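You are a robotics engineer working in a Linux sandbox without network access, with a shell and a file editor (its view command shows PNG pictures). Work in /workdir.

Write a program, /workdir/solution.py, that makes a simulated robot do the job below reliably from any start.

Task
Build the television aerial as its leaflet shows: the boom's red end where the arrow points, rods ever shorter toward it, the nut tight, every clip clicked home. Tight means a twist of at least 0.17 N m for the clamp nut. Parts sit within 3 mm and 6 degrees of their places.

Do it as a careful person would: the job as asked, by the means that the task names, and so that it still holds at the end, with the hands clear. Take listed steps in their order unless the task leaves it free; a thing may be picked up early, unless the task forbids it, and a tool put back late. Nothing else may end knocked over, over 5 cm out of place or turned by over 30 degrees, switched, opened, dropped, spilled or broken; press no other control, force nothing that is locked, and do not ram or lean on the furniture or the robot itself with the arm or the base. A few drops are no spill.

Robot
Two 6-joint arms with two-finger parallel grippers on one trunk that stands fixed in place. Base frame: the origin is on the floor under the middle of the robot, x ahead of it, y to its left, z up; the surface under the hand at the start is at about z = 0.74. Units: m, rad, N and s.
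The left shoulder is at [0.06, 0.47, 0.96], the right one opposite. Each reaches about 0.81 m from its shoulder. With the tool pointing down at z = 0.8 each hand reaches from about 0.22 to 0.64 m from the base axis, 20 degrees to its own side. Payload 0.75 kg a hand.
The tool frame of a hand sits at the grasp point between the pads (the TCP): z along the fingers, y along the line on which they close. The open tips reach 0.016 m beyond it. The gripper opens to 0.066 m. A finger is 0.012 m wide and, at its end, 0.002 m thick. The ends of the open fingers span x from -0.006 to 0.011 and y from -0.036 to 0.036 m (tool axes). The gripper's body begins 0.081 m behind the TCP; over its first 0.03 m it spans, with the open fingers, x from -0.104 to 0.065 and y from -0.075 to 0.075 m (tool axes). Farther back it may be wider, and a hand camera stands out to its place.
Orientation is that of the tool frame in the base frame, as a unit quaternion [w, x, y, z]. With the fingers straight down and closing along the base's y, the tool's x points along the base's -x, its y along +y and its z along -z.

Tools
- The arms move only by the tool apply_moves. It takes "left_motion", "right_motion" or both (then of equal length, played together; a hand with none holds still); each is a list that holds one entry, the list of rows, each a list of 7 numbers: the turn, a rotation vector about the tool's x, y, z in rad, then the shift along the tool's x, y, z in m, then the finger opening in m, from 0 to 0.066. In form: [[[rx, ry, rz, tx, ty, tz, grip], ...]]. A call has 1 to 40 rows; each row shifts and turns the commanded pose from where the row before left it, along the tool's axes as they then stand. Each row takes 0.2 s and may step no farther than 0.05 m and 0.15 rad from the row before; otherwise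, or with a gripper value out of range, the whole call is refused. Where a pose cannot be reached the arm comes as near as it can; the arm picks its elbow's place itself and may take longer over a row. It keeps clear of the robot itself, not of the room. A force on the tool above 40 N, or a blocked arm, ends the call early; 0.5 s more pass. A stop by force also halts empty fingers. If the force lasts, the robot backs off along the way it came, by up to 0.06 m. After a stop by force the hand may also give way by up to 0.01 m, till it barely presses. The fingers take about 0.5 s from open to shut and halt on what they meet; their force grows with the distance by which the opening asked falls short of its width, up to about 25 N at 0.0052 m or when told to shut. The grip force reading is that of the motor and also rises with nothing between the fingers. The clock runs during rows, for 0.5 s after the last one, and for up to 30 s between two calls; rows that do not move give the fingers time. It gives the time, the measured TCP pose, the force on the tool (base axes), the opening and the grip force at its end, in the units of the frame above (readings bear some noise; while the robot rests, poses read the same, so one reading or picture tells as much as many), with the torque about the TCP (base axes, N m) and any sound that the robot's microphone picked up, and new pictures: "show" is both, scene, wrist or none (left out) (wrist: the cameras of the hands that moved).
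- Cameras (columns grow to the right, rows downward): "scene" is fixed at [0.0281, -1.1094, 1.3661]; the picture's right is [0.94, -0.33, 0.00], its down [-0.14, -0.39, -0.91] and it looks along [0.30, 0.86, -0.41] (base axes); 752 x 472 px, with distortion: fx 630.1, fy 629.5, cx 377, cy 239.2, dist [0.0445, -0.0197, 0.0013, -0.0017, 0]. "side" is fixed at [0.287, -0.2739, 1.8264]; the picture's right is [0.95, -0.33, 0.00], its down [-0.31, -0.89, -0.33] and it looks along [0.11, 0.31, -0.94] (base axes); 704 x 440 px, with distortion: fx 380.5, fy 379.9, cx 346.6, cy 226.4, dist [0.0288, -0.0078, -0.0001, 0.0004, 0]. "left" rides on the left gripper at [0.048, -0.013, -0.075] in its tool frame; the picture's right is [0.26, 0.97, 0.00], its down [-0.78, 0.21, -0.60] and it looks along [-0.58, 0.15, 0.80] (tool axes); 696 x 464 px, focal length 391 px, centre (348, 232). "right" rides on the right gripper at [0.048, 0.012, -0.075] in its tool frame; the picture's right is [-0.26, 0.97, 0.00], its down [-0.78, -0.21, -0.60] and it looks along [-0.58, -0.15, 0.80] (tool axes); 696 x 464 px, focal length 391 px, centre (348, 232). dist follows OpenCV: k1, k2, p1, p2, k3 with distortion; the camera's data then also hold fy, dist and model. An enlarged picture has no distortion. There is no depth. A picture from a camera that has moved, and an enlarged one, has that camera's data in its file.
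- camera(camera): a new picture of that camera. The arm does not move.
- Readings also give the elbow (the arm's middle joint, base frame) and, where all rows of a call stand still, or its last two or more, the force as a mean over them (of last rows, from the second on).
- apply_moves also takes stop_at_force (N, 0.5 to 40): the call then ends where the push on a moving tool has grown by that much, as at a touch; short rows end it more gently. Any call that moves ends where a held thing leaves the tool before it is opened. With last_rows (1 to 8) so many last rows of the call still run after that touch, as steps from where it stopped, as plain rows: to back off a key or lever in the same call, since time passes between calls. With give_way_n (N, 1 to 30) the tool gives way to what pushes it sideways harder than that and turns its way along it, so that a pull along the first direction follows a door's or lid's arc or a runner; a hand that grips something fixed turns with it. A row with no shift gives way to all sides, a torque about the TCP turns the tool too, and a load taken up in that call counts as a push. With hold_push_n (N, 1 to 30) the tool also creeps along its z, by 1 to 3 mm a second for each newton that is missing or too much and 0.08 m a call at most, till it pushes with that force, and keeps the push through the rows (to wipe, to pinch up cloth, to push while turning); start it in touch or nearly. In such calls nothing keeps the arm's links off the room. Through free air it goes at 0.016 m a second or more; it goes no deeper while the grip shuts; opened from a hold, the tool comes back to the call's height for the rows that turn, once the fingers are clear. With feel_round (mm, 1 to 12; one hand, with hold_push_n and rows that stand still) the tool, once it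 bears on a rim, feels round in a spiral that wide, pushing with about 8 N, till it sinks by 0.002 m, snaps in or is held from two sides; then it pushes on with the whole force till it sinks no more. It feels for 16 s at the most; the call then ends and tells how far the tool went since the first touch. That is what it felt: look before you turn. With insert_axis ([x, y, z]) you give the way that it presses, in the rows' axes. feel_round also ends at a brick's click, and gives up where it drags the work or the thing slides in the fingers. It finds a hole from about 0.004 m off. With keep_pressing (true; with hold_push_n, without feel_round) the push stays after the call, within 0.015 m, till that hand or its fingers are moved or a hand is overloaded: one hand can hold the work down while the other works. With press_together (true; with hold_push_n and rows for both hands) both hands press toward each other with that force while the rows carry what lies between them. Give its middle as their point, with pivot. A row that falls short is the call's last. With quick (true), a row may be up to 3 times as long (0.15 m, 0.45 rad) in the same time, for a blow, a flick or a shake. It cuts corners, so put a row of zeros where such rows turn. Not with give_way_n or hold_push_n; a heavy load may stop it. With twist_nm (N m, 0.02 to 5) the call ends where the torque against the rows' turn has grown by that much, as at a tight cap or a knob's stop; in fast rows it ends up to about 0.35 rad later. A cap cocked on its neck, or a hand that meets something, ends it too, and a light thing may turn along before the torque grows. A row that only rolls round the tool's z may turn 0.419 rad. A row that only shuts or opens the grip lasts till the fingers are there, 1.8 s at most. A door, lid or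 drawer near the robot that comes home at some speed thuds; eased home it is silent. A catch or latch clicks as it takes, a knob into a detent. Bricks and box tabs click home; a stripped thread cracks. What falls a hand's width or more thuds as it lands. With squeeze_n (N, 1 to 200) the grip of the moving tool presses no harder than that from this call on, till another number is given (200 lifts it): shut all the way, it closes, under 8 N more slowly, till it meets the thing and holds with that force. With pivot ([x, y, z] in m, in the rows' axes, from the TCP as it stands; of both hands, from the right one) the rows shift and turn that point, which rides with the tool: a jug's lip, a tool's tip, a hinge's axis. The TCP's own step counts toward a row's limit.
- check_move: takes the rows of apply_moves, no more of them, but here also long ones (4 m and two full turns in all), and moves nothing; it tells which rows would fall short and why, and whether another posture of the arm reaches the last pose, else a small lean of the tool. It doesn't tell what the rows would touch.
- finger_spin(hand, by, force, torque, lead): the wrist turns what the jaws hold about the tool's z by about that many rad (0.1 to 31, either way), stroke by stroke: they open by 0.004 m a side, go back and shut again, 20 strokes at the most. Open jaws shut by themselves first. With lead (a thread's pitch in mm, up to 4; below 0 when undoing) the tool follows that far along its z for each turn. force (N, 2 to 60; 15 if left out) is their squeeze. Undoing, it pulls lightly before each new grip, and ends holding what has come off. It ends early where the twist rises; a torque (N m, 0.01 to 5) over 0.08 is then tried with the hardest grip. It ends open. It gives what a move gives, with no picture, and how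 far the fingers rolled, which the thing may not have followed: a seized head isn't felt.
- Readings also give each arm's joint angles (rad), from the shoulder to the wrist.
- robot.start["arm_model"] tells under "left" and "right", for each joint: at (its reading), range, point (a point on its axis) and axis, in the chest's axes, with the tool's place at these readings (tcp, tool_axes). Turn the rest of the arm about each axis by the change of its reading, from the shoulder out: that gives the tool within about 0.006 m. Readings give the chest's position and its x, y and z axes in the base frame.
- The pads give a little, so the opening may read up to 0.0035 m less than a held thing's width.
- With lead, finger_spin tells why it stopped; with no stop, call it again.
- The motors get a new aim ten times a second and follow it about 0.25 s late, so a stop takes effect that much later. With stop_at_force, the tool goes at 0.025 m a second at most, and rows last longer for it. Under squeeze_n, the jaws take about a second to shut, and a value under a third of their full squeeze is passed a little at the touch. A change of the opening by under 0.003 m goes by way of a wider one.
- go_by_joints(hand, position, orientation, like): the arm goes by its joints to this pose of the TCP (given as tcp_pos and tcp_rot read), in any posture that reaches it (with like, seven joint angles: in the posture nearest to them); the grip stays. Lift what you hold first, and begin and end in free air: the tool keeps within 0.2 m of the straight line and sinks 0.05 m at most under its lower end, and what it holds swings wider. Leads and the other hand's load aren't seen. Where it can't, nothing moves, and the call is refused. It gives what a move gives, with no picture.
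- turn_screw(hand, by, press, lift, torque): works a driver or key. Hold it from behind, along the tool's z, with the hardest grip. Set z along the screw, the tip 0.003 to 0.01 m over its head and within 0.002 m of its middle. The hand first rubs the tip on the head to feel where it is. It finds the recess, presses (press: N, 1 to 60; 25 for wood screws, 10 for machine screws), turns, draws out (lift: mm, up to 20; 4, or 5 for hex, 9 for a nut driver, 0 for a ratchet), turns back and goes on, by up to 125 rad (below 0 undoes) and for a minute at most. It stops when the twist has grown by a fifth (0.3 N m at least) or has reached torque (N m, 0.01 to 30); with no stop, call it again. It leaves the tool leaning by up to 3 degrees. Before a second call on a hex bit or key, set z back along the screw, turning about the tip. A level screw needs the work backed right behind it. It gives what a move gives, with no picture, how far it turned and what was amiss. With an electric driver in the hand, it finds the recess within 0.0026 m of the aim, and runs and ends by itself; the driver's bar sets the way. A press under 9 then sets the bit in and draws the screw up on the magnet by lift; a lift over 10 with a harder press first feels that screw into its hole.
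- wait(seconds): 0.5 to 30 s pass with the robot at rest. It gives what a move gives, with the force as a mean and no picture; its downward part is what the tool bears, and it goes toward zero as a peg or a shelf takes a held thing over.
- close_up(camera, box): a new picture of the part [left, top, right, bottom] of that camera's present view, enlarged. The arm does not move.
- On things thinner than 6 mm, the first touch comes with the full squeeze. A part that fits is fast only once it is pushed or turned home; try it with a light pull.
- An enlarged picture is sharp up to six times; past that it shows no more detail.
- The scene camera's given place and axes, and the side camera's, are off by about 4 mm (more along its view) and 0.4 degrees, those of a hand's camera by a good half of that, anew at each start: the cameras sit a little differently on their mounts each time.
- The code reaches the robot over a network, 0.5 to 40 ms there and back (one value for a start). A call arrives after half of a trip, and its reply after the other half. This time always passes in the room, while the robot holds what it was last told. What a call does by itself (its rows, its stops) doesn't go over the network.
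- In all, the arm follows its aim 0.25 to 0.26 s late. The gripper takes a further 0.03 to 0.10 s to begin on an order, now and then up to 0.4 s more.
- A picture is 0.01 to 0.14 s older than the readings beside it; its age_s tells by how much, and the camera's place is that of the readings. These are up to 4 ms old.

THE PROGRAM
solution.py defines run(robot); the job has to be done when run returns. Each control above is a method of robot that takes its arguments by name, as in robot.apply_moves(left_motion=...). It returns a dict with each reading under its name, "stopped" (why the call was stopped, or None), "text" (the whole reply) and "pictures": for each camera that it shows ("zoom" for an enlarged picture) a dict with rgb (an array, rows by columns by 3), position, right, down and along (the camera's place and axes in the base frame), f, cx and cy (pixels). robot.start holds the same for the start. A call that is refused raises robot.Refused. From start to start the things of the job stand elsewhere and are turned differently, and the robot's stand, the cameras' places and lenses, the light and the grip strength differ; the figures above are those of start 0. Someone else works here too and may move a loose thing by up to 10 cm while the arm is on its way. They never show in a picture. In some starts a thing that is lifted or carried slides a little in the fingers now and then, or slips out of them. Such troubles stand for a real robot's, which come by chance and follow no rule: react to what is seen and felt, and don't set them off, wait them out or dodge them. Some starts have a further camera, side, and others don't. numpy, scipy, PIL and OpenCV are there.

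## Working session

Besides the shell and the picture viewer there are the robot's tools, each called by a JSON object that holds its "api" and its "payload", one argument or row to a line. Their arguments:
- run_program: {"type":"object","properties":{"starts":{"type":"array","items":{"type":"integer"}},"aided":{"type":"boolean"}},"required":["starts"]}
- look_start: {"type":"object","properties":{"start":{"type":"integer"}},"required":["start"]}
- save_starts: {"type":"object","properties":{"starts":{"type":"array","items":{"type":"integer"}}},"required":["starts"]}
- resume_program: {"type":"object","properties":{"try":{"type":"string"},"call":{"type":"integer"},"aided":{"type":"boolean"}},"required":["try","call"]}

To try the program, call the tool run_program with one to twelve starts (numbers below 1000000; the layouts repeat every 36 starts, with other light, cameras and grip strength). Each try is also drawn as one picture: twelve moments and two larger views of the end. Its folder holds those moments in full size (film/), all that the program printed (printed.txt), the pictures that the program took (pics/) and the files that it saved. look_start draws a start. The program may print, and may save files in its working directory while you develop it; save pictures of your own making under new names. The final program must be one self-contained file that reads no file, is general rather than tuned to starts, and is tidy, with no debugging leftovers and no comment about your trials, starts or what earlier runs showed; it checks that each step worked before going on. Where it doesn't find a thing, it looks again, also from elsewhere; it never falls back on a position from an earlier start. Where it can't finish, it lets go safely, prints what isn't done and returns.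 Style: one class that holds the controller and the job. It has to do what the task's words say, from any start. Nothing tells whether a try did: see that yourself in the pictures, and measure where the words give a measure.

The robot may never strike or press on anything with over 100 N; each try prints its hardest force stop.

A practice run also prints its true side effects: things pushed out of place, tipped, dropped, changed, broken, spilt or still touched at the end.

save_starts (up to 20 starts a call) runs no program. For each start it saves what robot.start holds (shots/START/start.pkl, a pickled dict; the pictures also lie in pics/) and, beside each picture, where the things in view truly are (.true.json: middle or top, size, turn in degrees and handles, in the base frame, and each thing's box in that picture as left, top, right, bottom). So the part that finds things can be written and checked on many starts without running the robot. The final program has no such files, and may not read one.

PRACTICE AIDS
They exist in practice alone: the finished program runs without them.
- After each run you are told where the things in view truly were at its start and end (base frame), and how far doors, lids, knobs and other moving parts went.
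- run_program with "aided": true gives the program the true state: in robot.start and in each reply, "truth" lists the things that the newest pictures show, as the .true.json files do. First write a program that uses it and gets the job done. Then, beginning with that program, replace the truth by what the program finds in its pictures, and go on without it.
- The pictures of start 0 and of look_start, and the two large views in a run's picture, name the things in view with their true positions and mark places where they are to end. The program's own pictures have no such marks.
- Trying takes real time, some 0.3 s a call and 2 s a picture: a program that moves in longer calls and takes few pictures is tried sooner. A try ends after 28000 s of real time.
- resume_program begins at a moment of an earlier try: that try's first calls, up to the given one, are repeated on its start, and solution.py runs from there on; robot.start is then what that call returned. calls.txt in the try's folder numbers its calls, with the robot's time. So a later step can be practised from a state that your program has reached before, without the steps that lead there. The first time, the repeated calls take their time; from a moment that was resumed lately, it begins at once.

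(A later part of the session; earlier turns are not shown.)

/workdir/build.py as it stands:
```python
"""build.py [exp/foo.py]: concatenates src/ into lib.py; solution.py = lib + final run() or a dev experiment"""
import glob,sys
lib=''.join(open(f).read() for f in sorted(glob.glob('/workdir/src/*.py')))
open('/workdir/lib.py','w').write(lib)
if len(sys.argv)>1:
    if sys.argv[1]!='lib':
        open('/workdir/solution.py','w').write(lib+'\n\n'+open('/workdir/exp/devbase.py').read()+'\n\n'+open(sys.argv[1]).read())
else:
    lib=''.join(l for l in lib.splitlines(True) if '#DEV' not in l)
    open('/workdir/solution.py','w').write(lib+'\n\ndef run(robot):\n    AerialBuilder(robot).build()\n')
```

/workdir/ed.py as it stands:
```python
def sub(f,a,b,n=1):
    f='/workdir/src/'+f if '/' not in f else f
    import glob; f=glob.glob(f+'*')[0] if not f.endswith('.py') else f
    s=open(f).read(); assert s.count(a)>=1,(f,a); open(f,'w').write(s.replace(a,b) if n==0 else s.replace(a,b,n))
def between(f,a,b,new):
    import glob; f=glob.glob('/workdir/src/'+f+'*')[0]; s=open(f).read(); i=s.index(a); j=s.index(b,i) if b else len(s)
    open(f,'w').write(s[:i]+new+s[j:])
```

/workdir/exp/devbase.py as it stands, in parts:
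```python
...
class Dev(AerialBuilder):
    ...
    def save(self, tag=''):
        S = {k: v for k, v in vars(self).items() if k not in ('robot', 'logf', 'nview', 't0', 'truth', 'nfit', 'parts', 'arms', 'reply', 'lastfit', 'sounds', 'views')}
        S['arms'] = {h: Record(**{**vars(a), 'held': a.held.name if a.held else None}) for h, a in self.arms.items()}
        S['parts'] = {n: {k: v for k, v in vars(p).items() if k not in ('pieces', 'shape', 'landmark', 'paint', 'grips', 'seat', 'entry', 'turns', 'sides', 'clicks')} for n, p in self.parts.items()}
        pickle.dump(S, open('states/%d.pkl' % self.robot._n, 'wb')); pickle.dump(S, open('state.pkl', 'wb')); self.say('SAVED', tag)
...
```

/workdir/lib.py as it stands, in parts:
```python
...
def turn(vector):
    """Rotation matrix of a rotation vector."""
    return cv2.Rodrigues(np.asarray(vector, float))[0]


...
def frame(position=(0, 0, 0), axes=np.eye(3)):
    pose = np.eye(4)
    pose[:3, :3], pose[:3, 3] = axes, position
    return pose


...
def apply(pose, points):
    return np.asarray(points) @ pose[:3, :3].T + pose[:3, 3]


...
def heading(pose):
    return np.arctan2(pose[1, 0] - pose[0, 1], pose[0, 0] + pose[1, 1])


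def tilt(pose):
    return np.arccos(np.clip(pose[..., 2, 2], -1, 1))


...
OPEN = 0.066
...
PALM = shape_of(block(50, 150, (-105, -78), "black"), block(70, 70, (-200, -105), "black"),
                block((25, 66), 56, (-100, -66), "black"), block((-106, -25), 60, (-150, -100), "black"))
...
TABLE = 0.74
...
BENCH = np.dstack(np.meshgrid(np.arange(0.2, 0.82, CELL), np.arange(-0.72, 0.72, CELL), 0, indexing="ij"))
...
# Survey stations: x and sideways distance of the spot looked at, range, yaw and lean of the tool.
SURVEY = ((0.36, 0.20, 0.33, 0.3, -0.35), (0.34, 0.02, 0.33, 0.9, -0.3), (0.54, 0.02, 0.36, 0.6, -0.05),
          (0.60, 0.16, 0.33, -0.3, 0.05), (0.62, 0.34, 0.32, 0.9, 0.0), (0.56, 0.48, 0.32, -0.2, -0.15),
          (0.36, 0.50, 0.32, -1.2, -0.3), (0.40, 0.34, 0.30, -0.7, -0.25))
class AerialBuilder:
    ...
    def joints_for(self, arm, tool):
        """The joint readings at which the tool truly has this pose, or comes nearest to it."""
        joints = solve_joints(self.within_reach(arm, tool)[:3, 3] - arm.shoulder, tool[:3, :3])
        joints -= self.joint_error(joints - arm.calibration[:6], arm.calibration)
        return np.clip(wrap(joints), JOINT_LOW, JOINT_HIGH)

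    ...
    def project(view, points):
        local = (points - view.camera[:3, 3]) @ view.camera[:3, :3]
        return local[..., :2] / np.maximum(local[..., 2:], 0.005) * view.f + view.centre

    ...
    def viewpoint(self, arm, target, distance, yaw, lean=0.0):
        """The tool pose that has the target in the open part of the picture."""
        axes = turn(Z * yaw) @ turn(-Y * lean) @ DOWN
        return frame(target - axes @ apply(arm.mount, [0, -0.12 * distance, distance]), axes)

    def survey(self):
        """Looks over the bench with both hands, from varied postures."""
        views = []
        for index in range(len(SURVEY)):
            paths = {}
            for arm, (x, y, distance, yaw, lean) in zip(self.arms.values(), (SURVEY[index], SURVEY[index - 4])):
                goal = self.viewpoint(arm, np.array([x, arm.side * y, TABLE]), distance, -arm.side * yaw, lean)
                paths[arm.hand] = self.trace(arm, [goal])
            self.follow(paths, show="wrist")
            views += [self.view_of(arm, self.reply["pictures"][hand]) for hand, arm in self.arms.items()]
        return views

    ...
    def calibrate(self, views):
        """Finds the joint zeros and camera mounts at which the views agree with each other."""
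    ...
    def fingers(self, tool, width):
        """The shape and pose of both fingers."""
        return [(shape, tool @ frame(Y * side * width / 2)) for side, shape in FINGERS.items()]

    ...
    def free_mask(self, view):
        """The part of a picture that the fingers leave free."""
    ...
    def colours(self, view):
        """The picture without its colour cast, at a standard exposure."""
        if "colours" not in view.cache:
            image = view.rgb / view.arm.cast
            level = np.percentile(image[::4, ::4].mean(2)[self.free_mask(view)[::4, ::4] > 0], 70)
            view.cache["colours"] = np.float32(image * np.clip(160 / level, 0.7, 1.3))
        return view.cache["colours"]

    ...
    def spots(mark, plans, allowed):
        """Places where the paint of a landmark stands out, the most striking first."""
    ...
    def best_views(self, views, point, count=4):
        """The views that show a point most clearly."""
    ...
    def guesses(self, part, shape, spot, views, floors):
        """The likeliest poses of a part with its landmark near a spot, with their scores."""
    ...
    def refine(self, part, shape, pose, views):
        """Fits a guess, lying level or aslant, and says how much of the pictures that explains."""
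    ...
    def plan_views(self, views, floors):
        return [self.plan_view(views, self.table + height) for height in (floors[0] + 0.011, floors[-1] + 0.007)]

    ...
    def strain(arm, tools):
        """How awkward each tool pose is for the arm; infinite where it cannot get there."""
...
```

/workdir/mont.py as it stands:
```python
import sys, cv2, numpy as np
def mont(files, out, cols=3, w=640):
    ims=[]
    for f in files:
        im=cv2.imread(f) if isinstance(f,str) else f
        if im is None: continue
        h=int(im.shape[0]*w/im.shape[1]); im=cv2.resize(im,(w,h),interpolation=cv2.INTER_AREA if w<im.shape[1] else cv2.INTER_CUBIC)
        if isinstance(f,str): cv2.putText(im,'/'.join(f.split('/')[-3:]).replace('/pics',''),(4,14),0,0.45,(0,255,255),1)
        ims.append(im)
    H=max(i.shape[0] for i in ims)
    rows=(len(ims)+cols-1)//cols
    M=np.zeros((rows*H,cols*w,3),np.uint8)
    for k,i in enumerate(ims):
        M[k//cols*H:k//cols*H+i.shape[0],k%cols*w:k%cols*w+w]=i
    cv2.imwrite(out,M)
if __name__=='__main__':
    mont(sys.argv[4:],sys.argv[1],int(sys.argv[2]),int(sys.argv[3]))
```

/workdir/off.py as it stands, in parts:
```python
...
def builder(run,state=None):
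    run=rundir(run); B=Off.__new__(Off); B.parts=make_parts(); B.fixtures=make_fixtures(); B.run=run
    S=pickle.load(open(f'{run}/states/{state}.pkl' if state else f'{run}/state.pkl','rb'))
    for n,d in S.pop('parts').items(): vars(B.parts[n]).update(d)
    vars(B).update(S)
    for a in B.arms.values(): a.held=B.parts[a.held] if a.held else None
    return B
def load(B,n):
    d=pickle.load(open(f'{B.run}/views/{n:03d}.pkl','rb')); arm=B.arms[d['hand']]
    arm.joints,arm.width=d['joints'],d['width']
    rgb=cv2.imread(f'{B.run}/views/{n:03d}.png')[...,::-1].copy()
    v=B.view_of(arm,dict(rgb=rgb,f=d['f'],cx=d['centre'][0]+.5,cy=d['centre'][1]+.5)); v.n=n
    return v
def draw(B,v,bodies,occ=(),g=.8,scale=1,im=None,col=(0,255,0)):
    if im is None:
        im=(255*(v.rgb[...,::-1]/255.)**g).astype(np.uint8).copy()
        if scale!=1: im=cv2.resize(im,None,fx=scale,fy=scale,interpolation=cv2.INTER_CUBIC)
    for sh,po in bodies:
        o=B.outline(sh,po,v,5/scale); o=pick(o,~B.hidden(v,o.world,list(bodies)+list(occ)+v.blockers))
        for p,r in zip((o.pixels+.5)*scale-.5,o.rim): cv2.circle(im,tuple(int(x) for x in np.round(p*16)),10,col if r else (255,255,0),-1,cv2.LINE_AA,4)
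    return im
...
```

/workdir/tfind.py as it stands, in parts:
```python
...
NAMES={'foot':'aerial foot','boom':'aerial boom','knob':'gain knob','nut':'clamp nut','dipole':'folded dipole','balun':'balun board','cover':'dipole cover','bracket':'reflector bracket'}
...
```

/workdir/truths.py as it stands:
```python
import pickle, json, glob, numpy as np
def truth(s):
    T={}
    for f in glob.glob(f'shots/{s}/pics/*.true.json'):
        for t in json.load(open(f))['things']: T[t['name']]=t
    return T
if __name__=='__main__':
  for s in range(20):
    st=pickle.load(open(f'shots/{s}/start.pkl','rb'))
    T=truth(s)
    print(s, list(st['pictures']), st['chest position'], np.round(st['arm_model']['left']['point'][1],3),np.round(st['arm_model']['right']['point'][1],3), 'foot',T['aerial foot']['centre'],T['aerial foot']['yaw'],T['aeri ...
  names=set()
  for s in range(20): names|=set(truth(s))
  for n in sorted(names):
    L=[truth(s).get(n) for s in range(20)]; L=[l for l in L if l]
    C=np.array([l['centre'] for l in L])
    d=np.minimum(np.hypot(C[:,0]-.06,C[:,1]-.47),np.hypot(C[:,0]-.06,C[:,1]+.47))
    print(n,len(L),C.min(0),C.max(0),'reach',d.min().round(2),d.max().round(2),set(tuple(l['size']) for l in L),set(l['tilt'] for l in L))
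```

View /workdir/tmp/m.png

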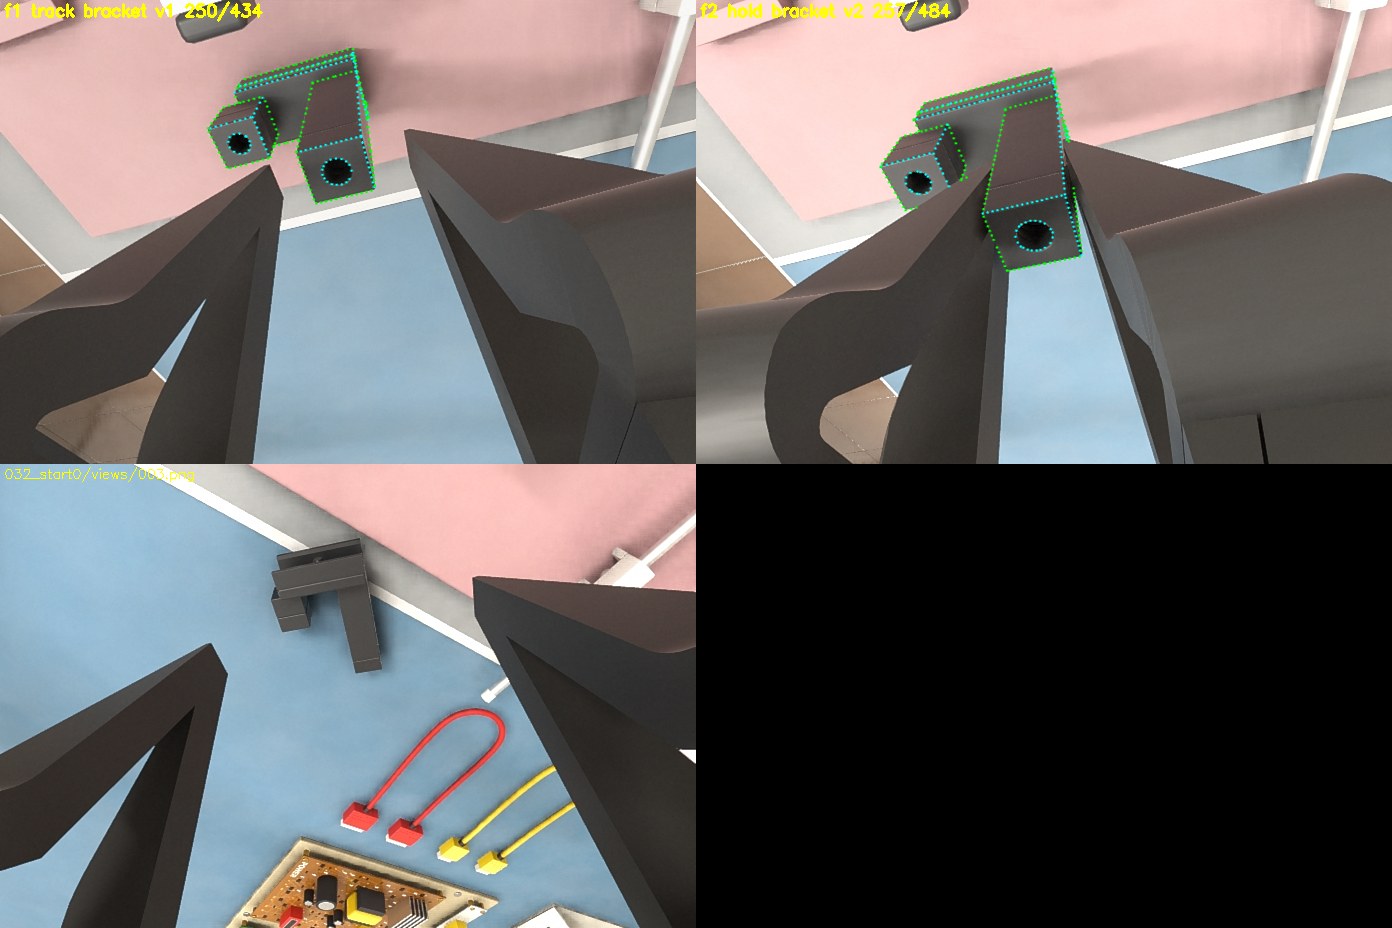

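```bash
cd /workdir
cat exp/$(ls -t exp | grep -v devbase | tail -n +1 | xargs -I{} sh -c 'grep -l "B.survey()" exp/{}' | head -1 | xargs basename); export OMP_NUM_THREADS=1; python3 build.py lib; (python3 tfind.py 1 3 5 6 7 8 > tmp/a.txt &  python3 tfind.py 10 11 12 13 14 15 > tmp/b.txt; wait); cat tmp/a.txt tmp/b.txt | grep -v washer | cut -c1-110
```

```text
def run(robot):
    B=Dev(robot); V=B.survey(); B.calibrate(V); B.save()
1 off [ 0.33 -0.48 -0.49] t 20
  balun: err 0.6 tilt 20-2 score 0.33 other 0.08 rank 1 truerank 1 t 0.4
  knob: err 0.9 tilt 28-2 score 0.77 other 0.76 rank 2 truerank 2 t 0.3
  low reflector: err -1.0 tilt ?+0 score 0.56 other 0.58 rank 0 truerank ? t 1.4
  orange director: err 2.0 tilt 0+0 score 0.51 other 0.43 rank 2 truerank 2 t 0.8
3 off [ 7.19 -0.19  3.47] t 19
  balun: err 0.6 tilt 0+0 score 0.37 other 0.06 rank 4 truerank 4 t 0.4
  low reflector: err -1.0 tilt ?+0 score 0.66 other 0.62 rank 0 truerank ? t 1.5
  red director: err 253.1 tilt 0+0 score 0.39 other 0.49 rank 1 truerank 2 t 0.7
  purple director: err 3.8 tilt 0+0 score 0.49 other 0.27 rank 0 truerank 0 t 0.6
5 off [-1.39  3.11 -1.37] t 19
  boom: err 1.9 tilt 0+7 score 0.89 other 0.47 rank 4 truerank 153 t 4.4
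  low reflector: err -1.0 tilt ?+0 score 0.65 other 0.66 rank 1 truerank ? t 1.3
  orange director: err 4.4 tilt 0+0 score 0.53 other 0.20 rank 2 truerank 2 t 0.4
  yellow director: err -1.0 tilt 0+0 score 0.28 other 0.22 rank -1 truerank 8 t 0.3
  grey director: err 517.7 tilt 0+84 score 0.35 other 0.31 rank 18 truerank 2 t 0.9
6 off [5.16 4.05 1.4 ] t 18
  balun: err 8.2 tilt 17+0 score 0.32 other 0.08 rank 1 truerank 1 t 0.3
  knob: err 4.0 tilt 0+0 score 0.81 other 0.62 rank 1 truerank 1 t 0.3
  low reflector: err -1.0 tilt ?+0 score 0.69 other 0.66 rank 0 truerank ? t 1.3
  high reflector: err -1.0 tilt ?+0 score 0.66 other 0.72 rank 0 truerank ? t 1.3
  red director: err 5.1 tilt 90-0 score 0.60 other 0.40 rank 0 truerank 0 t 0.7
  orange director: err 152.9 tilt 0+0 score 0.57 other 0.55 rank 1 truerank 0 t 0.8
  yellow director: err 151.6 tilt 0+0 score 0.43 other 0.17 rank 0 truerank 138 t 0.6
  green director: err 3.6 tilt 0+0 score 0.53 other 0.11 rank 0 truerank 0 t 0.6
  blue director: err 4.1 tilt 0+0 score 0.56 other 0.26 rank 0 truerank 0 t 0.5
  purple director: err 3.8 tilt 90-0 score 0.49 other 0.00 rank 0 truerank 0 t 0.8
  grey director: err -1.0 tilt 0+0 score 0.29 other 0.27 rank -1 truerank 261 t 1.0
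7 off [-4.17 -1.66 -3.06] t 19
  boom: err 1.3 tilt 0+5 score 0.84 other 0.42 rank 4 truerank 261 t 4.6
  knob: err 2.2 tilt 0+0 score 0.80 other 0.70 rank 2 truerank 2 t 0.3
  low reflector: err -1.0 tilt ?+0 score 0.58 other 0.57 rank 0 truerank ? t 1.4
  red director: err 1.2 tilt 0+0 score 0.51 other 0.42 rank 0 truerank 0 t 0.7
  yellow director: err -1.0 tilt 15+0 score 0.19 other 0.18 rank -1 truerank 1 t 0.5
  brown director: err 192.2 tilt 0+0 score 0.37 other 0.23 rank 316 truerank 24 t 0.5
8 off [-3.65 -9.3   1.08] t 17
  boom: err 14.1 tilt 0+90 score 0.85 other 0.51 rank 2 truerank 517 t 3.8
  dipole: err 4.4 tilt 0+0 score 0.66 other 0.20 rank 0 truerank 0 t 0.8
  balun: err -1.0 tilt 0+0 score 0.26 other 0.05 rank -1 truerank 1 t 0.5
  nut: err 7.2 tilt 28-4 score 0.70 other 0.38 rank 0 truerank 0 t 0.3
  cover: err 8.5 tilt 11-0 score 0.82 other 0.41 rank 0 truerank 0 t 0.4
  knob: err 312.4 tilt 33+81 score 0.58 other 0.69 rank 2 truerank 29 t 0.3
  high reflector: err -1.0 tilt ?+0 score 0.27 other 0.26 rank -1 truerank ? t 1.1
  red director: err 4.1 tilt 0+0 score 0.52 other 0.41 rank 0 truerank 0 t 0.7
  yellow director: err 1.8 tilt 20+57 score 0.35 other 0.11 rank 0 truerank 0 t 0.5
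  blue director: err 3.6 tilt 0+0 score 0.52 other 0.08 rank 0 truerank 0 t 0.4
  brown director: err 5.1 tilt 0+0 score 0.54 other 0.13 rank 0 truerank 0 t 0.5
  grey director: err 4.8 tilt 0+0 score 0.47 other 0.26 rank 0 truerank 0 t 0.8
10 off [10.01  2.9   5.17] t 19
  boom: err 2.6 tilt 3+10 score 0.83 other 0.45 rank 4 truerank 349 t 4.1
  cover: err 5.8 tilt 12-1 score 0.83 other 0.41 rank 0 truerank 0 t 0.4
  knob: err 2.7 tilt 0+0 score 0.77 other 0.62 rank 3 truerank 3 t 0.4
  low reflector: err -1.0 tilt ?+0 score 0.62 other 0.57 rank 1 truerank ? t 1.3
  high reflector: err -1.0 tilt ?+0 score 0.62 other 0.57 rank 20 truerank ? t 1.3
  orange director: err 3.8 tilt 0+0 score 0.50 other 0.45 rank 6 truerank 6 t 0.6
  yellow director: err 5.7 tilt 0+0 score 0.55 other 0.21 rank 2 truerank 2 t 0.5
  green director: err 4.5 tilt 0+0 score 0.52 other 0.21 rank 0 truerank 0 t 0.6
  blue director: err 4.8 tilt 90-0 score 0.59 other 0.42 rank 0 truerank 0 t 0.4
  purple director: err 6.1 tilt 0+0 score 0.56 other 0.21 rank 0 truerank 0 t 0.7
  grey director: err -1.0 tilt 0+0 score 0.23 other 0.23 rank -1 truerank 150 t 0.9
11 off [ 1.87 -3.38 -0.84] t 19
  boom: err 5.5 tilt 90+0 score 0.91 other 0.63 rank 5 truerank 323 t 4.3
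  low reflector: err -1.0 tilt ?+0 score 0.64 other 0.63 rank 1 truerank ? t 1.3
  orange director: err 2.3 tilt 0+0 score 0.54 other 0.49 rank 4 truerank 4 t 0.7
  purple director: err 3.5 tilt 0+0 score 0.56 other 0.16 rank 0 truerank 0 t 0.5
12 off [ 5.12 10.62  5.93] t 19
  boom: err 4.2 tilt 0+101 score 0.80 other 0.39 rank 4 truerank 302 t 4.4
  nut: err 6.0 tilt 90+0 score 0.61 other 0.61 rank 0 truerank 0 t 0.3
  cover: err 4.9 tilt 0+0 score 0.74 other 0.31 rank 0 truerank 0 t 0.5
  knob: err 5.5 tilt 0+0 score 0.77 other 0.57 rank 4 truerank 4 t 0.4
  low reflector: err -1.0 tilt ?+0 score 0.55 other 0.50 rank 2 truerank ? t 1.4
  high reflector: err -1.0 tilt ?+0 score 0.54 other 0.50 rank 199 truerank ? t 1.4
  red director: err 11.5 tilt 0+0 score 0.56 other 0.40 rank 0 truerank 0 t 0.6
  orange director: err 9.1 tilt 0+0 score 0.54 other 0.19 rank 0 truerank 0 t 0.5
  yellow director: err -1.0 tilt 0+0 score 0.26 other 0.19 rank -1 truerank 8 t 0.3
  green director: err 4.1 tilt 0+0 score 0.57 other 0.10 rank 0 truerank 0 t 0.6
  blue director: err 7.1 tilt 0+0 score 0.53 other 0.06 rank 0 truerank 0 t 0.5
  purple director: err 9.9 tilt 0+0 score 0.54 other 0.12 rank 0 truerank 0 t 0.6
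  brown director: err 11.3 tilt 0+0 score 0.53 other 0.31 rank 0 truerank 0 t 0.8
  grey director: err -1.0 tilt 0+0 score 0.28 other 0.27 rank -1 truerank 21 t 1.1
13 off [3.47 1.42 1.51] t 18
  boom: err 1.7 tilt 0+10 score 0.85 other 0.41 rank 4 truerank 166 t 4.3
  dipole: err 3.6 tilt 0+0 score 0.62 other 0.26 rank 0 truerank 0 t 0.8
  balun: err 3.6 tilt 32-1 score 0.32 other 0.05 rank 1 truerank 1 t 0.3
  nut: err 3.6 tilt 0+0 score 0.79 other 0.49 rank 0 truerank 0 t 0.3
  cover: err 4.0 tilt 0+0 score 0.79 other 0.37 rank 0 truerank 0 t 0.4
  knob: err 4.1 tilt 0+0 score 0.77 other 0.46 rank 1 truerank 1 t 0.3
  low reflector: err -1.0 tilt ?+0 score 0.71 other 0.60 rank 21 truerank ? t 1.3
  orange director: err 3.7 tilt 0+0 score 0.57 other 0.41 rank 0 truerank 0 t 0.5
  grey director: err 542.5 tilt 0+90 score 0.31 other 0.25 rank 15 truerank 62 t 1.1
14 off [-1.45  0.21  0.38] t 19
  boom: err 3.1 tilt 90+8 score 0.78 other 0.40 rank 5 truerank 329 t 4.5
  balun: err 0.4 tilt 0+0 score 0.34 other 0.19 rank 5 truerank 5 t 0.4
  low reflector: err -1.0 tilt ?+0 score 0.60 other 0.61 rank 0 truerank ? t 1.5
  high reflector: err -1.0 tilt ?+0 score 0.61 other 0.61 rank 0 truerank ? t 1.4
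  grey director: err 6.8 tilt 0+90 score 0.41 other 0.27 rank 2 truerank 2 t 1.0
15 off [ 7.19 -3.47  2.53] t 17
  dipole: err 4.1 tilt 0+0 score 0.61 other 0.22 rank 0 truerank 0 t 0.8
  balun: err 4.4 tilt 0+0 score 0.39 other 0.07 rank 1 truerank 1 t 0.3
  cover: err 6.7 tilt 0+0 score 0.83 other 0.48 rank 0 truerank 0 t 0.4
  knob: err 3.1 tilt 0+0 score 0.81 other 0.67 rank 0 truerank 0 t 0.4
  low reflector: err -1.0 tilt ?+0 score 0.56 other 0.51 rank 0 truerank ? t 1.2
  red director: err 5.7 tilt 0+0 score 0.49 other 0.34 rank 0 truerank 0 t 0.5
  orange director: err 4.9 tilt 0+90 score 0.40 other 0.37 rank 2 truerank 2 t 0.6
  green director: err 5.1 tilt 0+0 score 0.54 other 0.10 rank 0 truerank 0 t 0.4
  blue director: err 4.4 tilt 0+0 score 0.57 other 0.09 rank 2 truerank 2 t 0.4
  grey director: err 1.7 tilt 0+0 score 0.55 other 0.28 rank 17 truerank 17 t 0.9xargs: sh: terminated by signal 13
```

```bash
cd /workdir && export OMP_NUM_THREADS=1 && python3 - <<'EOF'
from off import *
from truths import truth
import collections
D=collections.defaultdict(list); ims=[]
for s in (1,3,5,6,7,8,10,11,12,13,14,15):
    B=builder(f'runs/018_start{s}'); V=[load(B,n) for n in range(16)]; T=truth(s); tab,F=pickle.load(open(f'tmp/found{s}.pkl','rb'))
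    offs=[(np.array(T[n]['centre']),apply(F[n],B.parts[n].shape.centre)-T[n]['centre']) for n in T if n in F and F[n] is not None]
    offs=[o for o in offs if np.linalg.norm(o[1])<.022]; row=[]
    for c in 'red orange yellow brown grey green blue purple'.split():
        n=c+' director'
        if n not in T: row.append(np.zeros((120,120,3),np.uint8)); continue
        p=np.array(T[n]['centre']); w=np.array([1/(np.linalg.norm(o[0]-p)+.02)**3 for o in offs]); p=p+np.average([o[1] for o in offs],0,w)+[0,0,.003]
        vs=B.best_views(V,p,3)
        for v in vs:
            px=B.project(v,p); D[c].append(np.median(cv2.getRectSubPix(B.colours(v),(5,5),tuple(map(float,px))).reshape(-1,3),0))
        px=B.project(vs[0],p); row.append(cv2.resize(cv2.getRectSubPix(np.uint8(B.colours(vs[0]).clip(0,255))[...,::-1].copy(),(60,60),tuple(map(float,px))),(120,120)))
    ims.append(np.vstack(row))
cv2.imwrite('tmp/m.png',np.hstack(ims))
for c,L in D.items():
    L=np.array(L); l=np.log(L+8); print(c,np.median(L,0),'r-g',np.percentile(l[:,0]-l[:,1],[5,50,95]),'g-b',np.percentile(l[:,1]-l[:,2],[5,50,95]),'R',np.percentile(L[:,0],[5,95]))
EOF
```

```text
red [198.56  61.64  54.78] r-g [0.93 1.1  1.22] g-b [0.06 0.09 0.12] R [164.24 223.64]
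orange [196.51 110.89  48.7 ] r-g [0.45 0.61 0.68] g-b [0.55 0.75 0.91] R [154.58 233.76]
yellow [227.28 213.24  64.16] r-g [-0.01  0.07  0.16] g-b [0.66 1.14 1.56] R [185.34 260.05]
brown [115.29  77.17  55.9 ] r-g [0.33 0.37 0.39] g-b [0.24 0.31 0.36] R [ 89.55 148.85]
grey [139.28 140.4  144.34] r-g [-0.01 -0.01  0.  ] g-b [-0.03 -0.02 -0.  ] R [ 89.87 158.85]
green [ 64.18 151.7   83.3 ] r-g [-0.84 -0.79 -0.65] g-b [0.48 0.57 0.6 ] R [49.71 74.65]
blue [ 54.33  89.06 168.84] r-g [-0.51 -0.43 -0.38] g-b [-0.61 -0.58 -0.53] R [40.55 68.92]
purple [129.27  79.81 169.68] r-g [0.35 0.44 0.48] g-b [-0.75 -0.71 -0.58] R [ 80.42 144.31]
```

View /workdir/tmp/m.png

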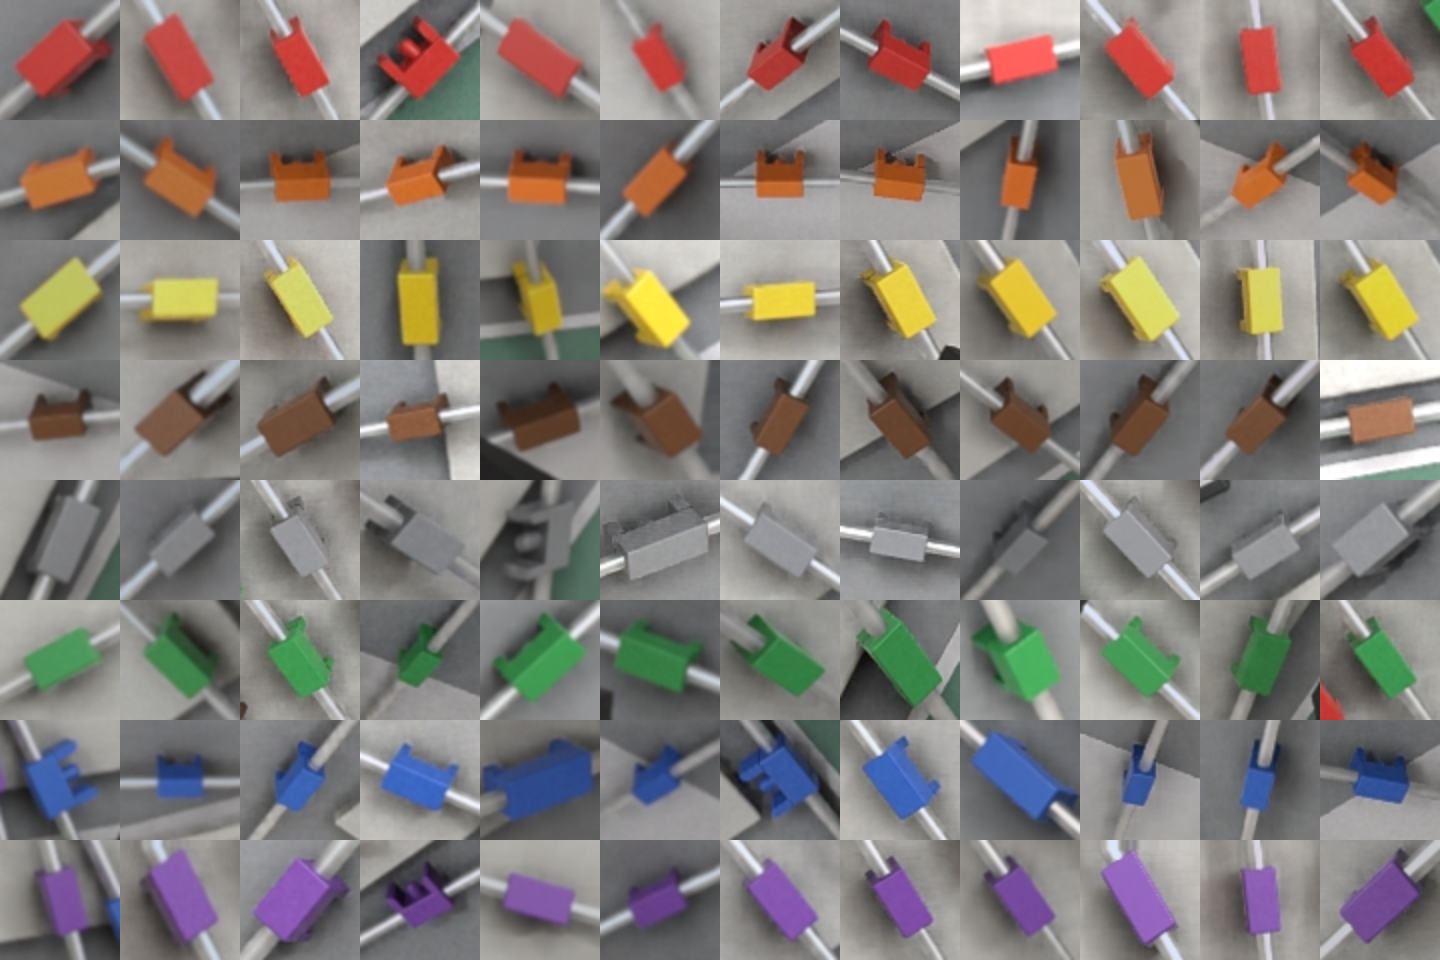

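```bash
cd /workdir && export OMP_NUM_THREADS=1 && cat > dfind.py <<'EOF'
from off import *
from truths import truth
from tfind import NAMES
def setup(s):
    B=builder(f'runs/018_start{s}'); V=[load(B,n) for n in range(16)]; T=truth(s); B.table,F=pickle.load(open(f'tmp/found{s}.pkl','rb')); B.note=lambda *a:None
    offs=[(np.array(T[NAMES.get(n,n)]['centre']),apply(F[n],B.parts[n].shape.centre)-T[NAMES.get(n,n)]['centre']) for n in F if NAMES.get(n,n) in T and F[n] is not None]
    offs=[o for o in offs if np.linalg.norm(o[1])<.022]
    def where(n):
        p=np.array(T[NAMES.get(n,n)]['centre']); return p+np.average([o[1] for o in offs],0,[1/(np.linalg.norm(o[0]-p)+.05)**3 for o in offs])
    return B,V,T,where
def crop(B,v,p,pose,size=300,scale=2):
    im=draw(B,v,[(p.shape,pose)],scale=scale); c=B.project(v,apply(pose,p.shape.centre))*scale
    return cv2.getRectSubPix(im,(size,size),(float(c[0]),float(c[1])))
EOF
python3 - <<'EOF'
from dfind import *
ims=[]
for s,c in ((5,'yellow'),(7,'yellow'),(12,'yellow'),(5,'grey'),(6,'grey'),(10,'grey'),(12,'grey'),(13,'grey')):
    B,V,T,where=setup(s); n=c+' director'; p=B.parts[n]; w=where(n); fl=(0,.008,.016)
    pose=frame(w-[0,0,.0105],turn(Z*np.radians(T[n]['yaw']))); f=B.refine(p,p.shape,pose,V)
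    g=B.guesses(p,p.shape,w*[1,1,0],V,fl)
    sp=B.spots(p.landmark,B.plan_views(V,fl),np.ones(BENCH.shape[:2])); d=np.linalg.norm(sp[:,:2]-w[:2],axis=1)
    print(s,c,'from truth %.2f merit %.0f'%(f.score,f.merit),f.met.round(),f.shown.round(),'yaw',T[n]['yaw'],'guesses',[(round(a),round(np.degrees(heading(b))),round(np.degrees(tilt(b)))) for a,b in g],'spot',d.argmin(),(d.min()*1e3).round(1))
    vs=B.best_views(V,w,5); ims+=[crop(B,v,p,q,350) for v,q in list(zip(vs,f.seen))[:2]]
mont(ims,'tmp/m.png',4,350)
EOF
```

```text
5 yellow from truth 0.49 merit 71 [57. 37. 34.] [114.  63.  77.] yaw -174.0 guesses [(184, 4, 0), (145, -174, 90), (141, 4, 90), (138, 4, 90)] spot 6 2.4
7 yellow from truth 0.51 merit 30 [54.] [98.] yaw -167.0 guesses [(60, 8, 0), (59, 8, 90), (58, -169, 90), (51, -169, 90)] spot 1 11.7
12 yellow from truth 0.53 merit 71 [62. 56.] [116.  99.] yaw -177.0 guesses [(227, 4, 0), (151, 4, 90), (150, -178, 90), (150, 4, 90)] spot 7 6.1
5 grey from truth 0.54 merit 60 [56. 43.] [103.  73.] yaw 0.0 guesses [(175, 0, 0), (109, 180, 90), (109, 0, 90), (108, 180, 90)] spot 23 1.5
6 grey from truth 0.53 merit 120 [50. 47. 37. 31. 38.] [93. 79. 74. 59. 68.] yaw 1.0 guesses [(210, 0, 0), (180, 0, 90), (180, 180, 90), (125, 175, 0)] spot 274 11.2
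10 grey from truth 0.48 merit 50 [51. 39.] [110.  67.] yaw 17.0 guesses [(174, 16, 0), (144, -159, 90), (144, 21, 90), (131, -159, 90)] spot 51 11.7
12 grey from truth 0.51 merit 112 [58. 37. 38. 32. 32.] [98. 91. 63. 56. 73.] yaw -95.0 guesses [(195, 90, 0), (171, 85, 90), (171, -95, 90), (149, 85, 90)] spot 4 2.8
13 grey from truth 0.52 merit 94 [48. 50. 41. 22.] [93. 85. 77. 46.] yaw 0.0 guesses [(230, 0, 0), (151, 180, 90), (150, 0, 90), (140, 180, 90)] spot 64 1.7
```

View /workdir/tmp/m.png

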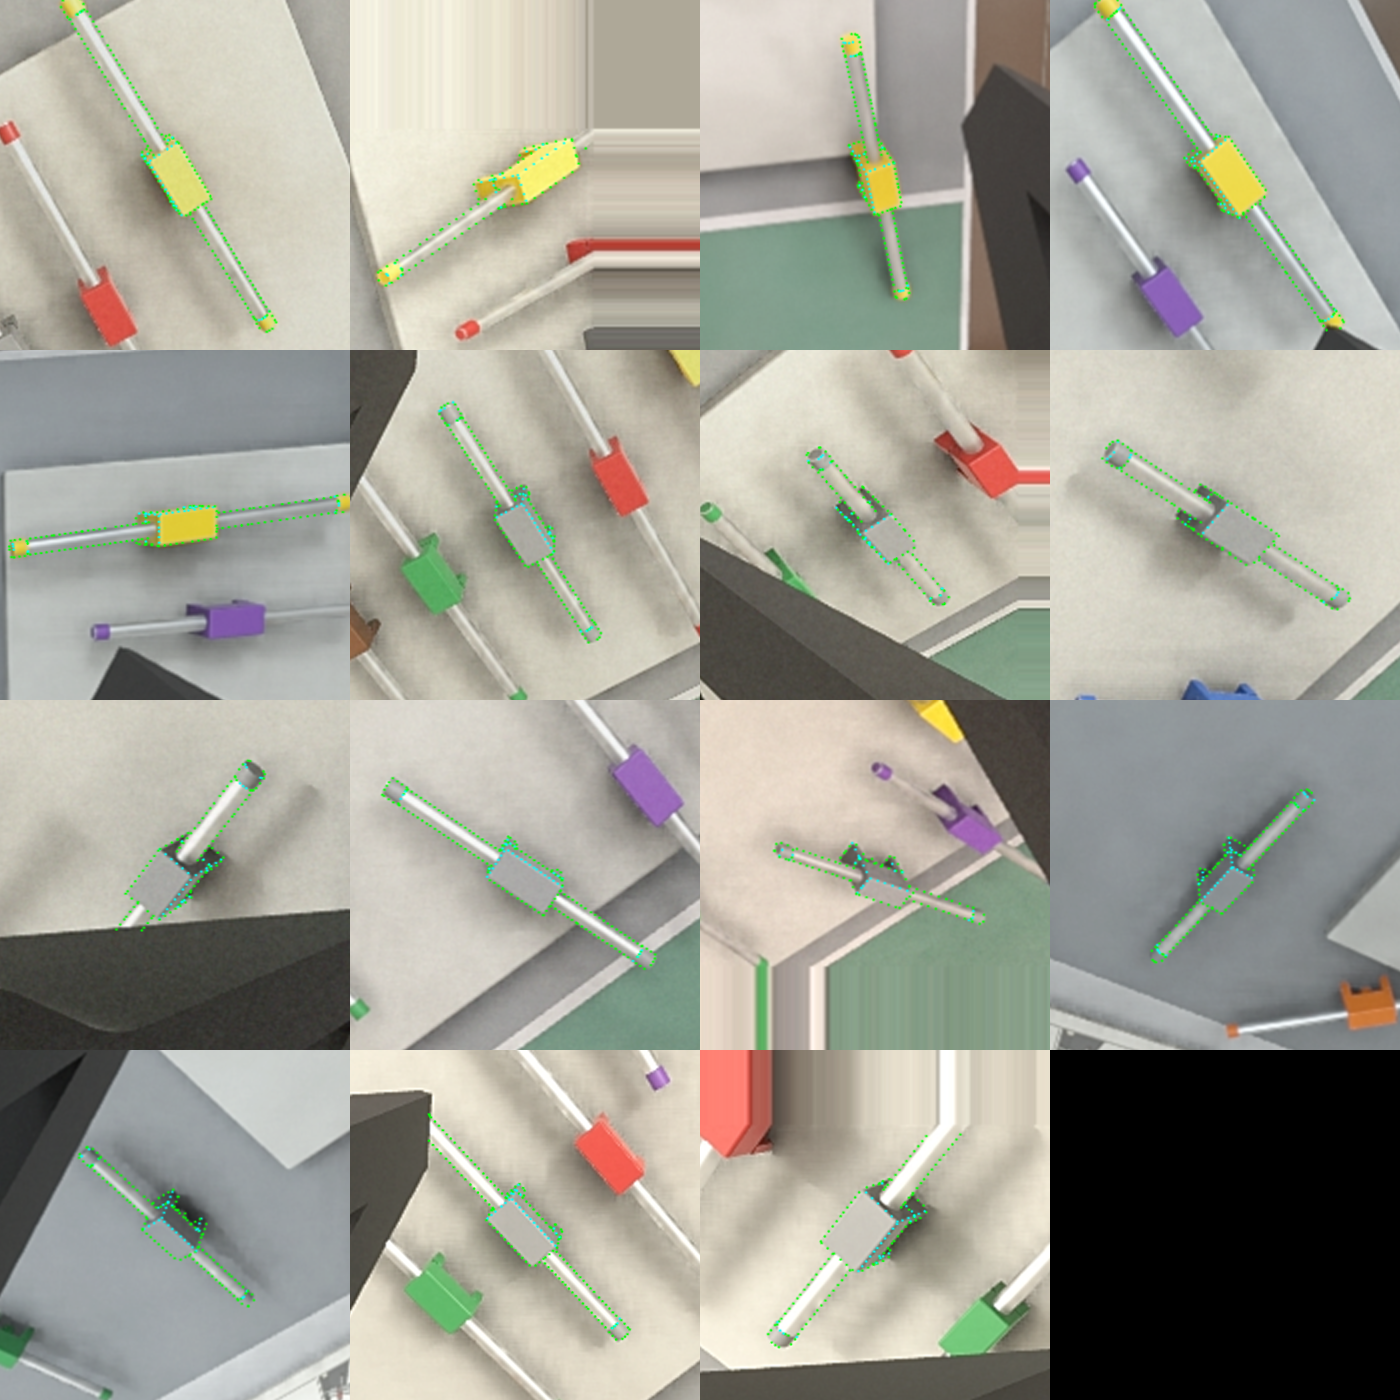

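```bash
cd /workdir && export OMP_NUM_THREADS=1 && python3 - <<'EOF'
from off import *
B=builder('runs/018_start1'); v0=load(B,0); arm=B.arms['left']; arm.calibration*=0; free=B.free_mask(v0) if v0.arm is arm else None
G=np.array([(x,y,.75) for x in np.arange(.24,.74,.02) for y in np.arange(-.1,.62,.02)]); imp=np.where((G[:,0]>.62)&(G[:,1]<.1),.4,1)*np.where(G[:,1]<0,.3,1)*np.where(G[:,1]>.54,.5,1)
def cover(st):
    x,y,d,yaw,lean=st; t=B.viewpoint(arm,np.array([x,y,TABLE]),d,-yaw,lean); v=Record(camera=t@arm.mount,f=v0.f,centre=v0.centre)
    px=B.project(v,G); f=cv2.remap(cv2.erode(free,np.ones((41,41)),borderValue=0),np.float32(px)[None],None,cv2.INTER_NEAREST)[0]>0
    return t,f*(.3/np.linalg.norm(G-v.camera[:3,3],axis=1))**2
tot=sum(cover(s)[1] for s in SURVEY); rng=np.random.default_rng(0); C=[]
while len(C)<3000:
    st=(round(rng.uniform(.26,.7),2),round(rng.uniform(0,.58),2),round(rng.uniform(.24,.28),2),round(rng.uniform(-1.5,1.5),1),round(rng.uniform(-.6,.2),1)); t,c=cover(st)
    pts=np.vstack([apply(p,s.skin) for s,p in [*B.fingers(t,OPEN),(PALM,t)]])
    if B.strain(arm,t[None])[0]<2.5 and pts[:,2].min()>TABLE+.14 and pts[:,0].max()<.68 and pts[:,1].min()>0.0 and pts[:,1].max()<.62: C.append((st,c,t))
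out=[]
def show(tot): print((tot.reshape(25,-1)[::-3,::-3]).round(1))
show(tot)
for i in range(6):
    b=max(C,key=lambda c:(imp*np.log(.3+tot+c[1])).sum()); tot=tot+b[1]; out.append(b[0]); print(b[0],b[2][:3,3],np.degrees(B.joints_for(arm,b[2])).round())
show(tot)
for s in SURVEY: print(s,cover(s)[0][:3,3])
EOF
```

```text
[[0.5 1.2 1.3 0.6 1.1 1.1 1.1 1.  1.  0.8 0.7 0.6]
 [0.6 1.5 1.6 1.2 0.8 1.7 1.3 1.2 1.2 0.9 0.5 0.5]
 [0.7 0.8 2.4 2.5 1.6 1.3 2.4 1.9 1.4 1.1 1.5 1.8]
 [0.6 1.3 1.5 2.9 1.9 1.4 1.2 2.2 2.3 2.4 1.7 1.1]
 [1.9 2.2 1.7 2.3 1.5 2.7 2.7 3.9 2.7 1.5 1.4 0.6]
 [1.5 2.3 2.1 1.8 1.  1.8 4.1 1.4 0.8 1.6 1.6 1.4]
 [0.7 0.9 1.4 1.5 1.7 1.1 2.6 1.6 1.6 0.8 0.8 0.8]
 [0.7 0.8 0.9 1.5 1.6 1.8 0.9 0.9 1.7 0.9 0.9 0.8]
 [0.  0.  1.4 1.6 0.9 0.  0.8 0.9 0.8 1.7 1.6 0. ]]
(0.34, 0.41, 0.28, 0.4, 0.1) [0.24 0.43 0.9 ] [-12. -30. 150.  -1.  55.  12.]
(0.35, 0.15, 0.27, -0.1, -0.0) [0.27 0.12 0.9 ] [-59.  16. 100.   0.  64. -65.]
(0.41, 0.41, 0.28, 1.2, 0.1) [0.35 0.5  0.9 ] [  9.  -5. 128.  -7.  56.  82.]
(0.36, 0.42, 0.28, 0.1, 0.1) [0.25 0.41 0.9 ] [-19. -25. 146.   2.  53. -14.]
(0.41, 0.1, 0.27, 0.2, -0.0) [0.32 0.09 0.9 ] [-55.  25.  86.   0.  69. -43.]
(0.56, 0.41, 0.28, 1.5, 0.1) [0.53 0.51 0.9 ] [ 8. 27. 82. -6. 71. 95.]
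[[0.7 1.5 2.7 1.1 1.6 1.6 2.6 2.2 2.4 1.9 1.4 1. ]
 [0.9 3.  3.4 1.9 2.3 3.3 3.5 3.  2.8 2.4 1.2 0.9]
 [1.  1.1 4.6 4.5 3.7 3.7 4.2 4.  3.3 2.6 2.5 2.5]
 [0.6 2.7 4.1 5.2 5.  4.1 3.1 4.7 4.4 4.2 2.9 1.5]
 [1.9 4.  4.6 4.6 4.6 5.9 5.  6.5 5.1 3.8 2.8 1. ]
 [1.5 3.8 5.2 4.8 3.7 4.  5.5 2.8 3.7 3.4 2.1 1.9]
 [1.6 0.9 4.2 6.2 5.  1.9 4.4 4.6 4.8 2.4 0.8 1.9]
 [2.6 3.2 3.7 5.8 5.2 4.1 3.2 2.3 3.3 2.4 2.2 0.8]
 [0.  1.3 4.7 4.6 2.4 2.3 3.1 2.4 0.8 1.7 1.6 0. ]]
(0.36, 0.2, 0.33, 0.3, -0.35) [0.32 0.18 0.98]
(0.34, 0.02, 0.33, 0.9, -0.3) [0.29 0.04 0.98]
(0.54, 0.02, 0.36, 0.6, -0.05) [0.43 0.06 0.99]
(0.6, 0.16, 0.33, -0.3, 0.05) [0.49 0.1  0.95]
(0.62, 0.34, 0.32, 0.9, 0.0) [0.53 0.41 0.95]
(0.56, 0.48, 0.32, -0.2, -0.15) [0.49 0.44 0.96]
(0.36, 0.5, 0.32, -1.2, -0.3) [0.37 0.45 0.97]
(0.4, 0.34, 0.3, -0.7, -0.25) [0.38 0.29 0.95]
```

```bash
cd /workdir && python3 - <<'EOF'
from ed import *
between('30','SURVEY = ','\n\nclass','''SURVEY = ((0.36, 0.20, 0.33, 0.3, -0.35), (0.30, 0.16, 0.28, -0.1, -0.1), (0.34, 0.02, 0.33, 0.9, -0.3),
          (0.41, 0.08, 0.28, 0.2, 0.0), (0.54, 0.02, 0.36, 0.6, -0.05), (0.60, 0.16, 0.33, -0.3, 0.05),
          (0.66, 0.30, 0.29, 0.3, 0.1), (0.62, 0.34, 0.32, 0.9, 0.0), (0.56, 0.44, 0.28, 1.5, 0.1),
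          (0.56, 0.48, 0.32, -0.2, -0.15), (0.36, 0.50, 0.32, -1.2, -0.3), (0.30, 0.50, 0.28, 0.1, -0.1),
          (0.30, 0.38, 0.28, 1.0, -0.1), (0.40, 0.34, 0.30, -0.7, -0.25))
''')
sub('50','(SURVEY[index], SURVEY[index - 4])','(SURVEY[index], SURVEY[index - len(SURVEY) // 2])')
EOF
cat > exp/sv.py <<'EOF'
def run(robot):
    B=Dev(robot); V=B.survey(); B.calibrate(V); B.save()
EOF
python3 build.py exp/sv.py; export OMP_NUM_THREADS=1; python3 - <<'EOF'
from off import *
B=builder('runs/018_start1'); arm=B.arms['left']; arm.calibration*=0
for x,y,d,yaw,lean in SURVEY:
    t=B.viewpoint(arm,np.array([x,y,TABLE]),d,-yaw,lean); print(t[:3,3],B.strain(arm,t[None]),np.degrees(B.joints_for(arm,t)).round())
EOF
```

```text
[0.32 0.18 0.98] [0.63] [-43.  19.  81.  -9.  97. -26.]
[0.29 0.04 0.98] [inf] [-61.  44.  39.  -3. 114. -10.]
[0.43 0.06 0.99] [inf] [-48.  48.  29.  -1. 106. -14.]
[0.49 0.1  0.95] [inf] [-42.  51.  31.   2.  97. -59.]
[0.53 0.41 0.95] [0.04] [-8. 25. 76.  0. 78. 44.]
[0.49 0.44 0.96] [0.14] [ -3.  22.  79.  -2.  87. -15.]
[0.37 0.45 0.97] [0.44] [  6.  -1. 111. -16.  79. -58.]
[0.38 0.29 0.95] [0.31] [-22.   9. 101. -13.  76. -59.]Traceback (most recent call last):
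  File "<stdin>", line 2, in <module>
  File "/workdir/ed.py", line 6, in between
    import glob; f=glob.glob('/workdir/src/'+f+'*')[0]; s=open(f).read(); i=s.index(a); j=s.index(b,i) if b else len(s)
                                                                            ~~~~~~~^^^
ValueError: substring not found
```

```bash
cd /workdir && grep -l '^SURVEY' src/* && python3 - <<'EOF'
from ed import *
between('10','SURVEY = ',None,'''SURVEY = ((0.36, 0.20, 0.33, 0.3, -0.35), (0.30, 0.16, 0.28, -0.1, -0.1), (0.34, 0.02, 0.33, 0.9, -0.3),
          (0.41, 0.08, 0.28, 0.2, 0.0), (0.54, 0.02, 0.36, 0.6, -0.05), (0.60, 0.16, 0.33, -0.3, 0.05),
          (0.66, 0.30, 0.29, 0.3, 0.1), (0.62, 0.34, 0.32, 0.9, 0.0), (0.56, 0.44, 0.28, 1.5, 0.1),
          (0.56, 0.48, 0.32, -0.2, -0.15), (0.36, 0.50, 0.32, -1.2, -0.3), (0.30, 0.50, 0.28, 0.1, -0.1),
          (0.30, 0.38, 0.28, 1.0, -0.1), (0.40, 0.34, 0.30, -0.7, -0.25))
''')
sub('50','(SURVEY[index], SURVEY[index - 4])','(SURVEY[index], SURVEY[index - len(SURVEY) // 2])')
EOF
python3 build.py exp/sv.py; head -8 src/30*; export OMP_NUM_THREADS=1; python3 - <<'EOF'
from off import *
B=builder('runs/018_start1'); arm=B.arms['left']; arm.calibration*=0
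for x,y,d,yaw,lean in SURVEY:
    t=B.viewpoint(arm,np.array([x,y,TABLE]),d,-yaw,lean); print(t[:3,3],B.strain(arm,t[None]),np.degrees(B.joints_for(arm,t)).round())
EOF
```

```text
src/10_parts.py


class AerialBuilder:
    """The controller of both arms, and the job."""

    def __init__(self, robot):
        self.robot = robot
        self.heard = ""
[0.32 0.18 0.98] [0.63] [-43.  19.  81.  -9.  97. -26.]
[0.23 0.13 0.92] [0.05] [-60.  11. 103.  -6.  68. -64.]
[0.29 0.04 0.98] [inf] [-61.  44.  39.  -3. 114. -10.]
[0.32 0.07 0.91] [0.02] [-57.  27.  81.   0.  72. -45.]
[0.43 0.06 0.99] [inf] [-48.  48.  29.  -1. 106. -14.]
[0.49 0.1  0.95] [inf] [-42.  51.  31.   2.  97. -59.]
[0.55 0.31 0.91] [0.1] [-18.  31.  75.   0.  69.  -1.]
[0.53 0.41 0.95] [0.04] [-8. 25. 76.  0. 78. 44.]
[0.53 0.54 0.9 ] [0.07] [11. 28. 81. -6. 72. 99.]
[0.49 0.44 0.96] [0.14] [ -3.  22.  79.  -2.  87. -15.]
[0.37 0.45 0.97] [0.44] [  6.  -1. 111. -16.  79. -58.]
[0.23 0.48 0.92] [0.05] [  4. -26. 143.   1.  68.   9.]
[0.24 0.43 0.92] [0.05] [-17. -23. 141.   4.  66.  38.]
[0.38 0.29 0.95] [0.31] [-22.   9. 101. -13.  76. -59.]
```

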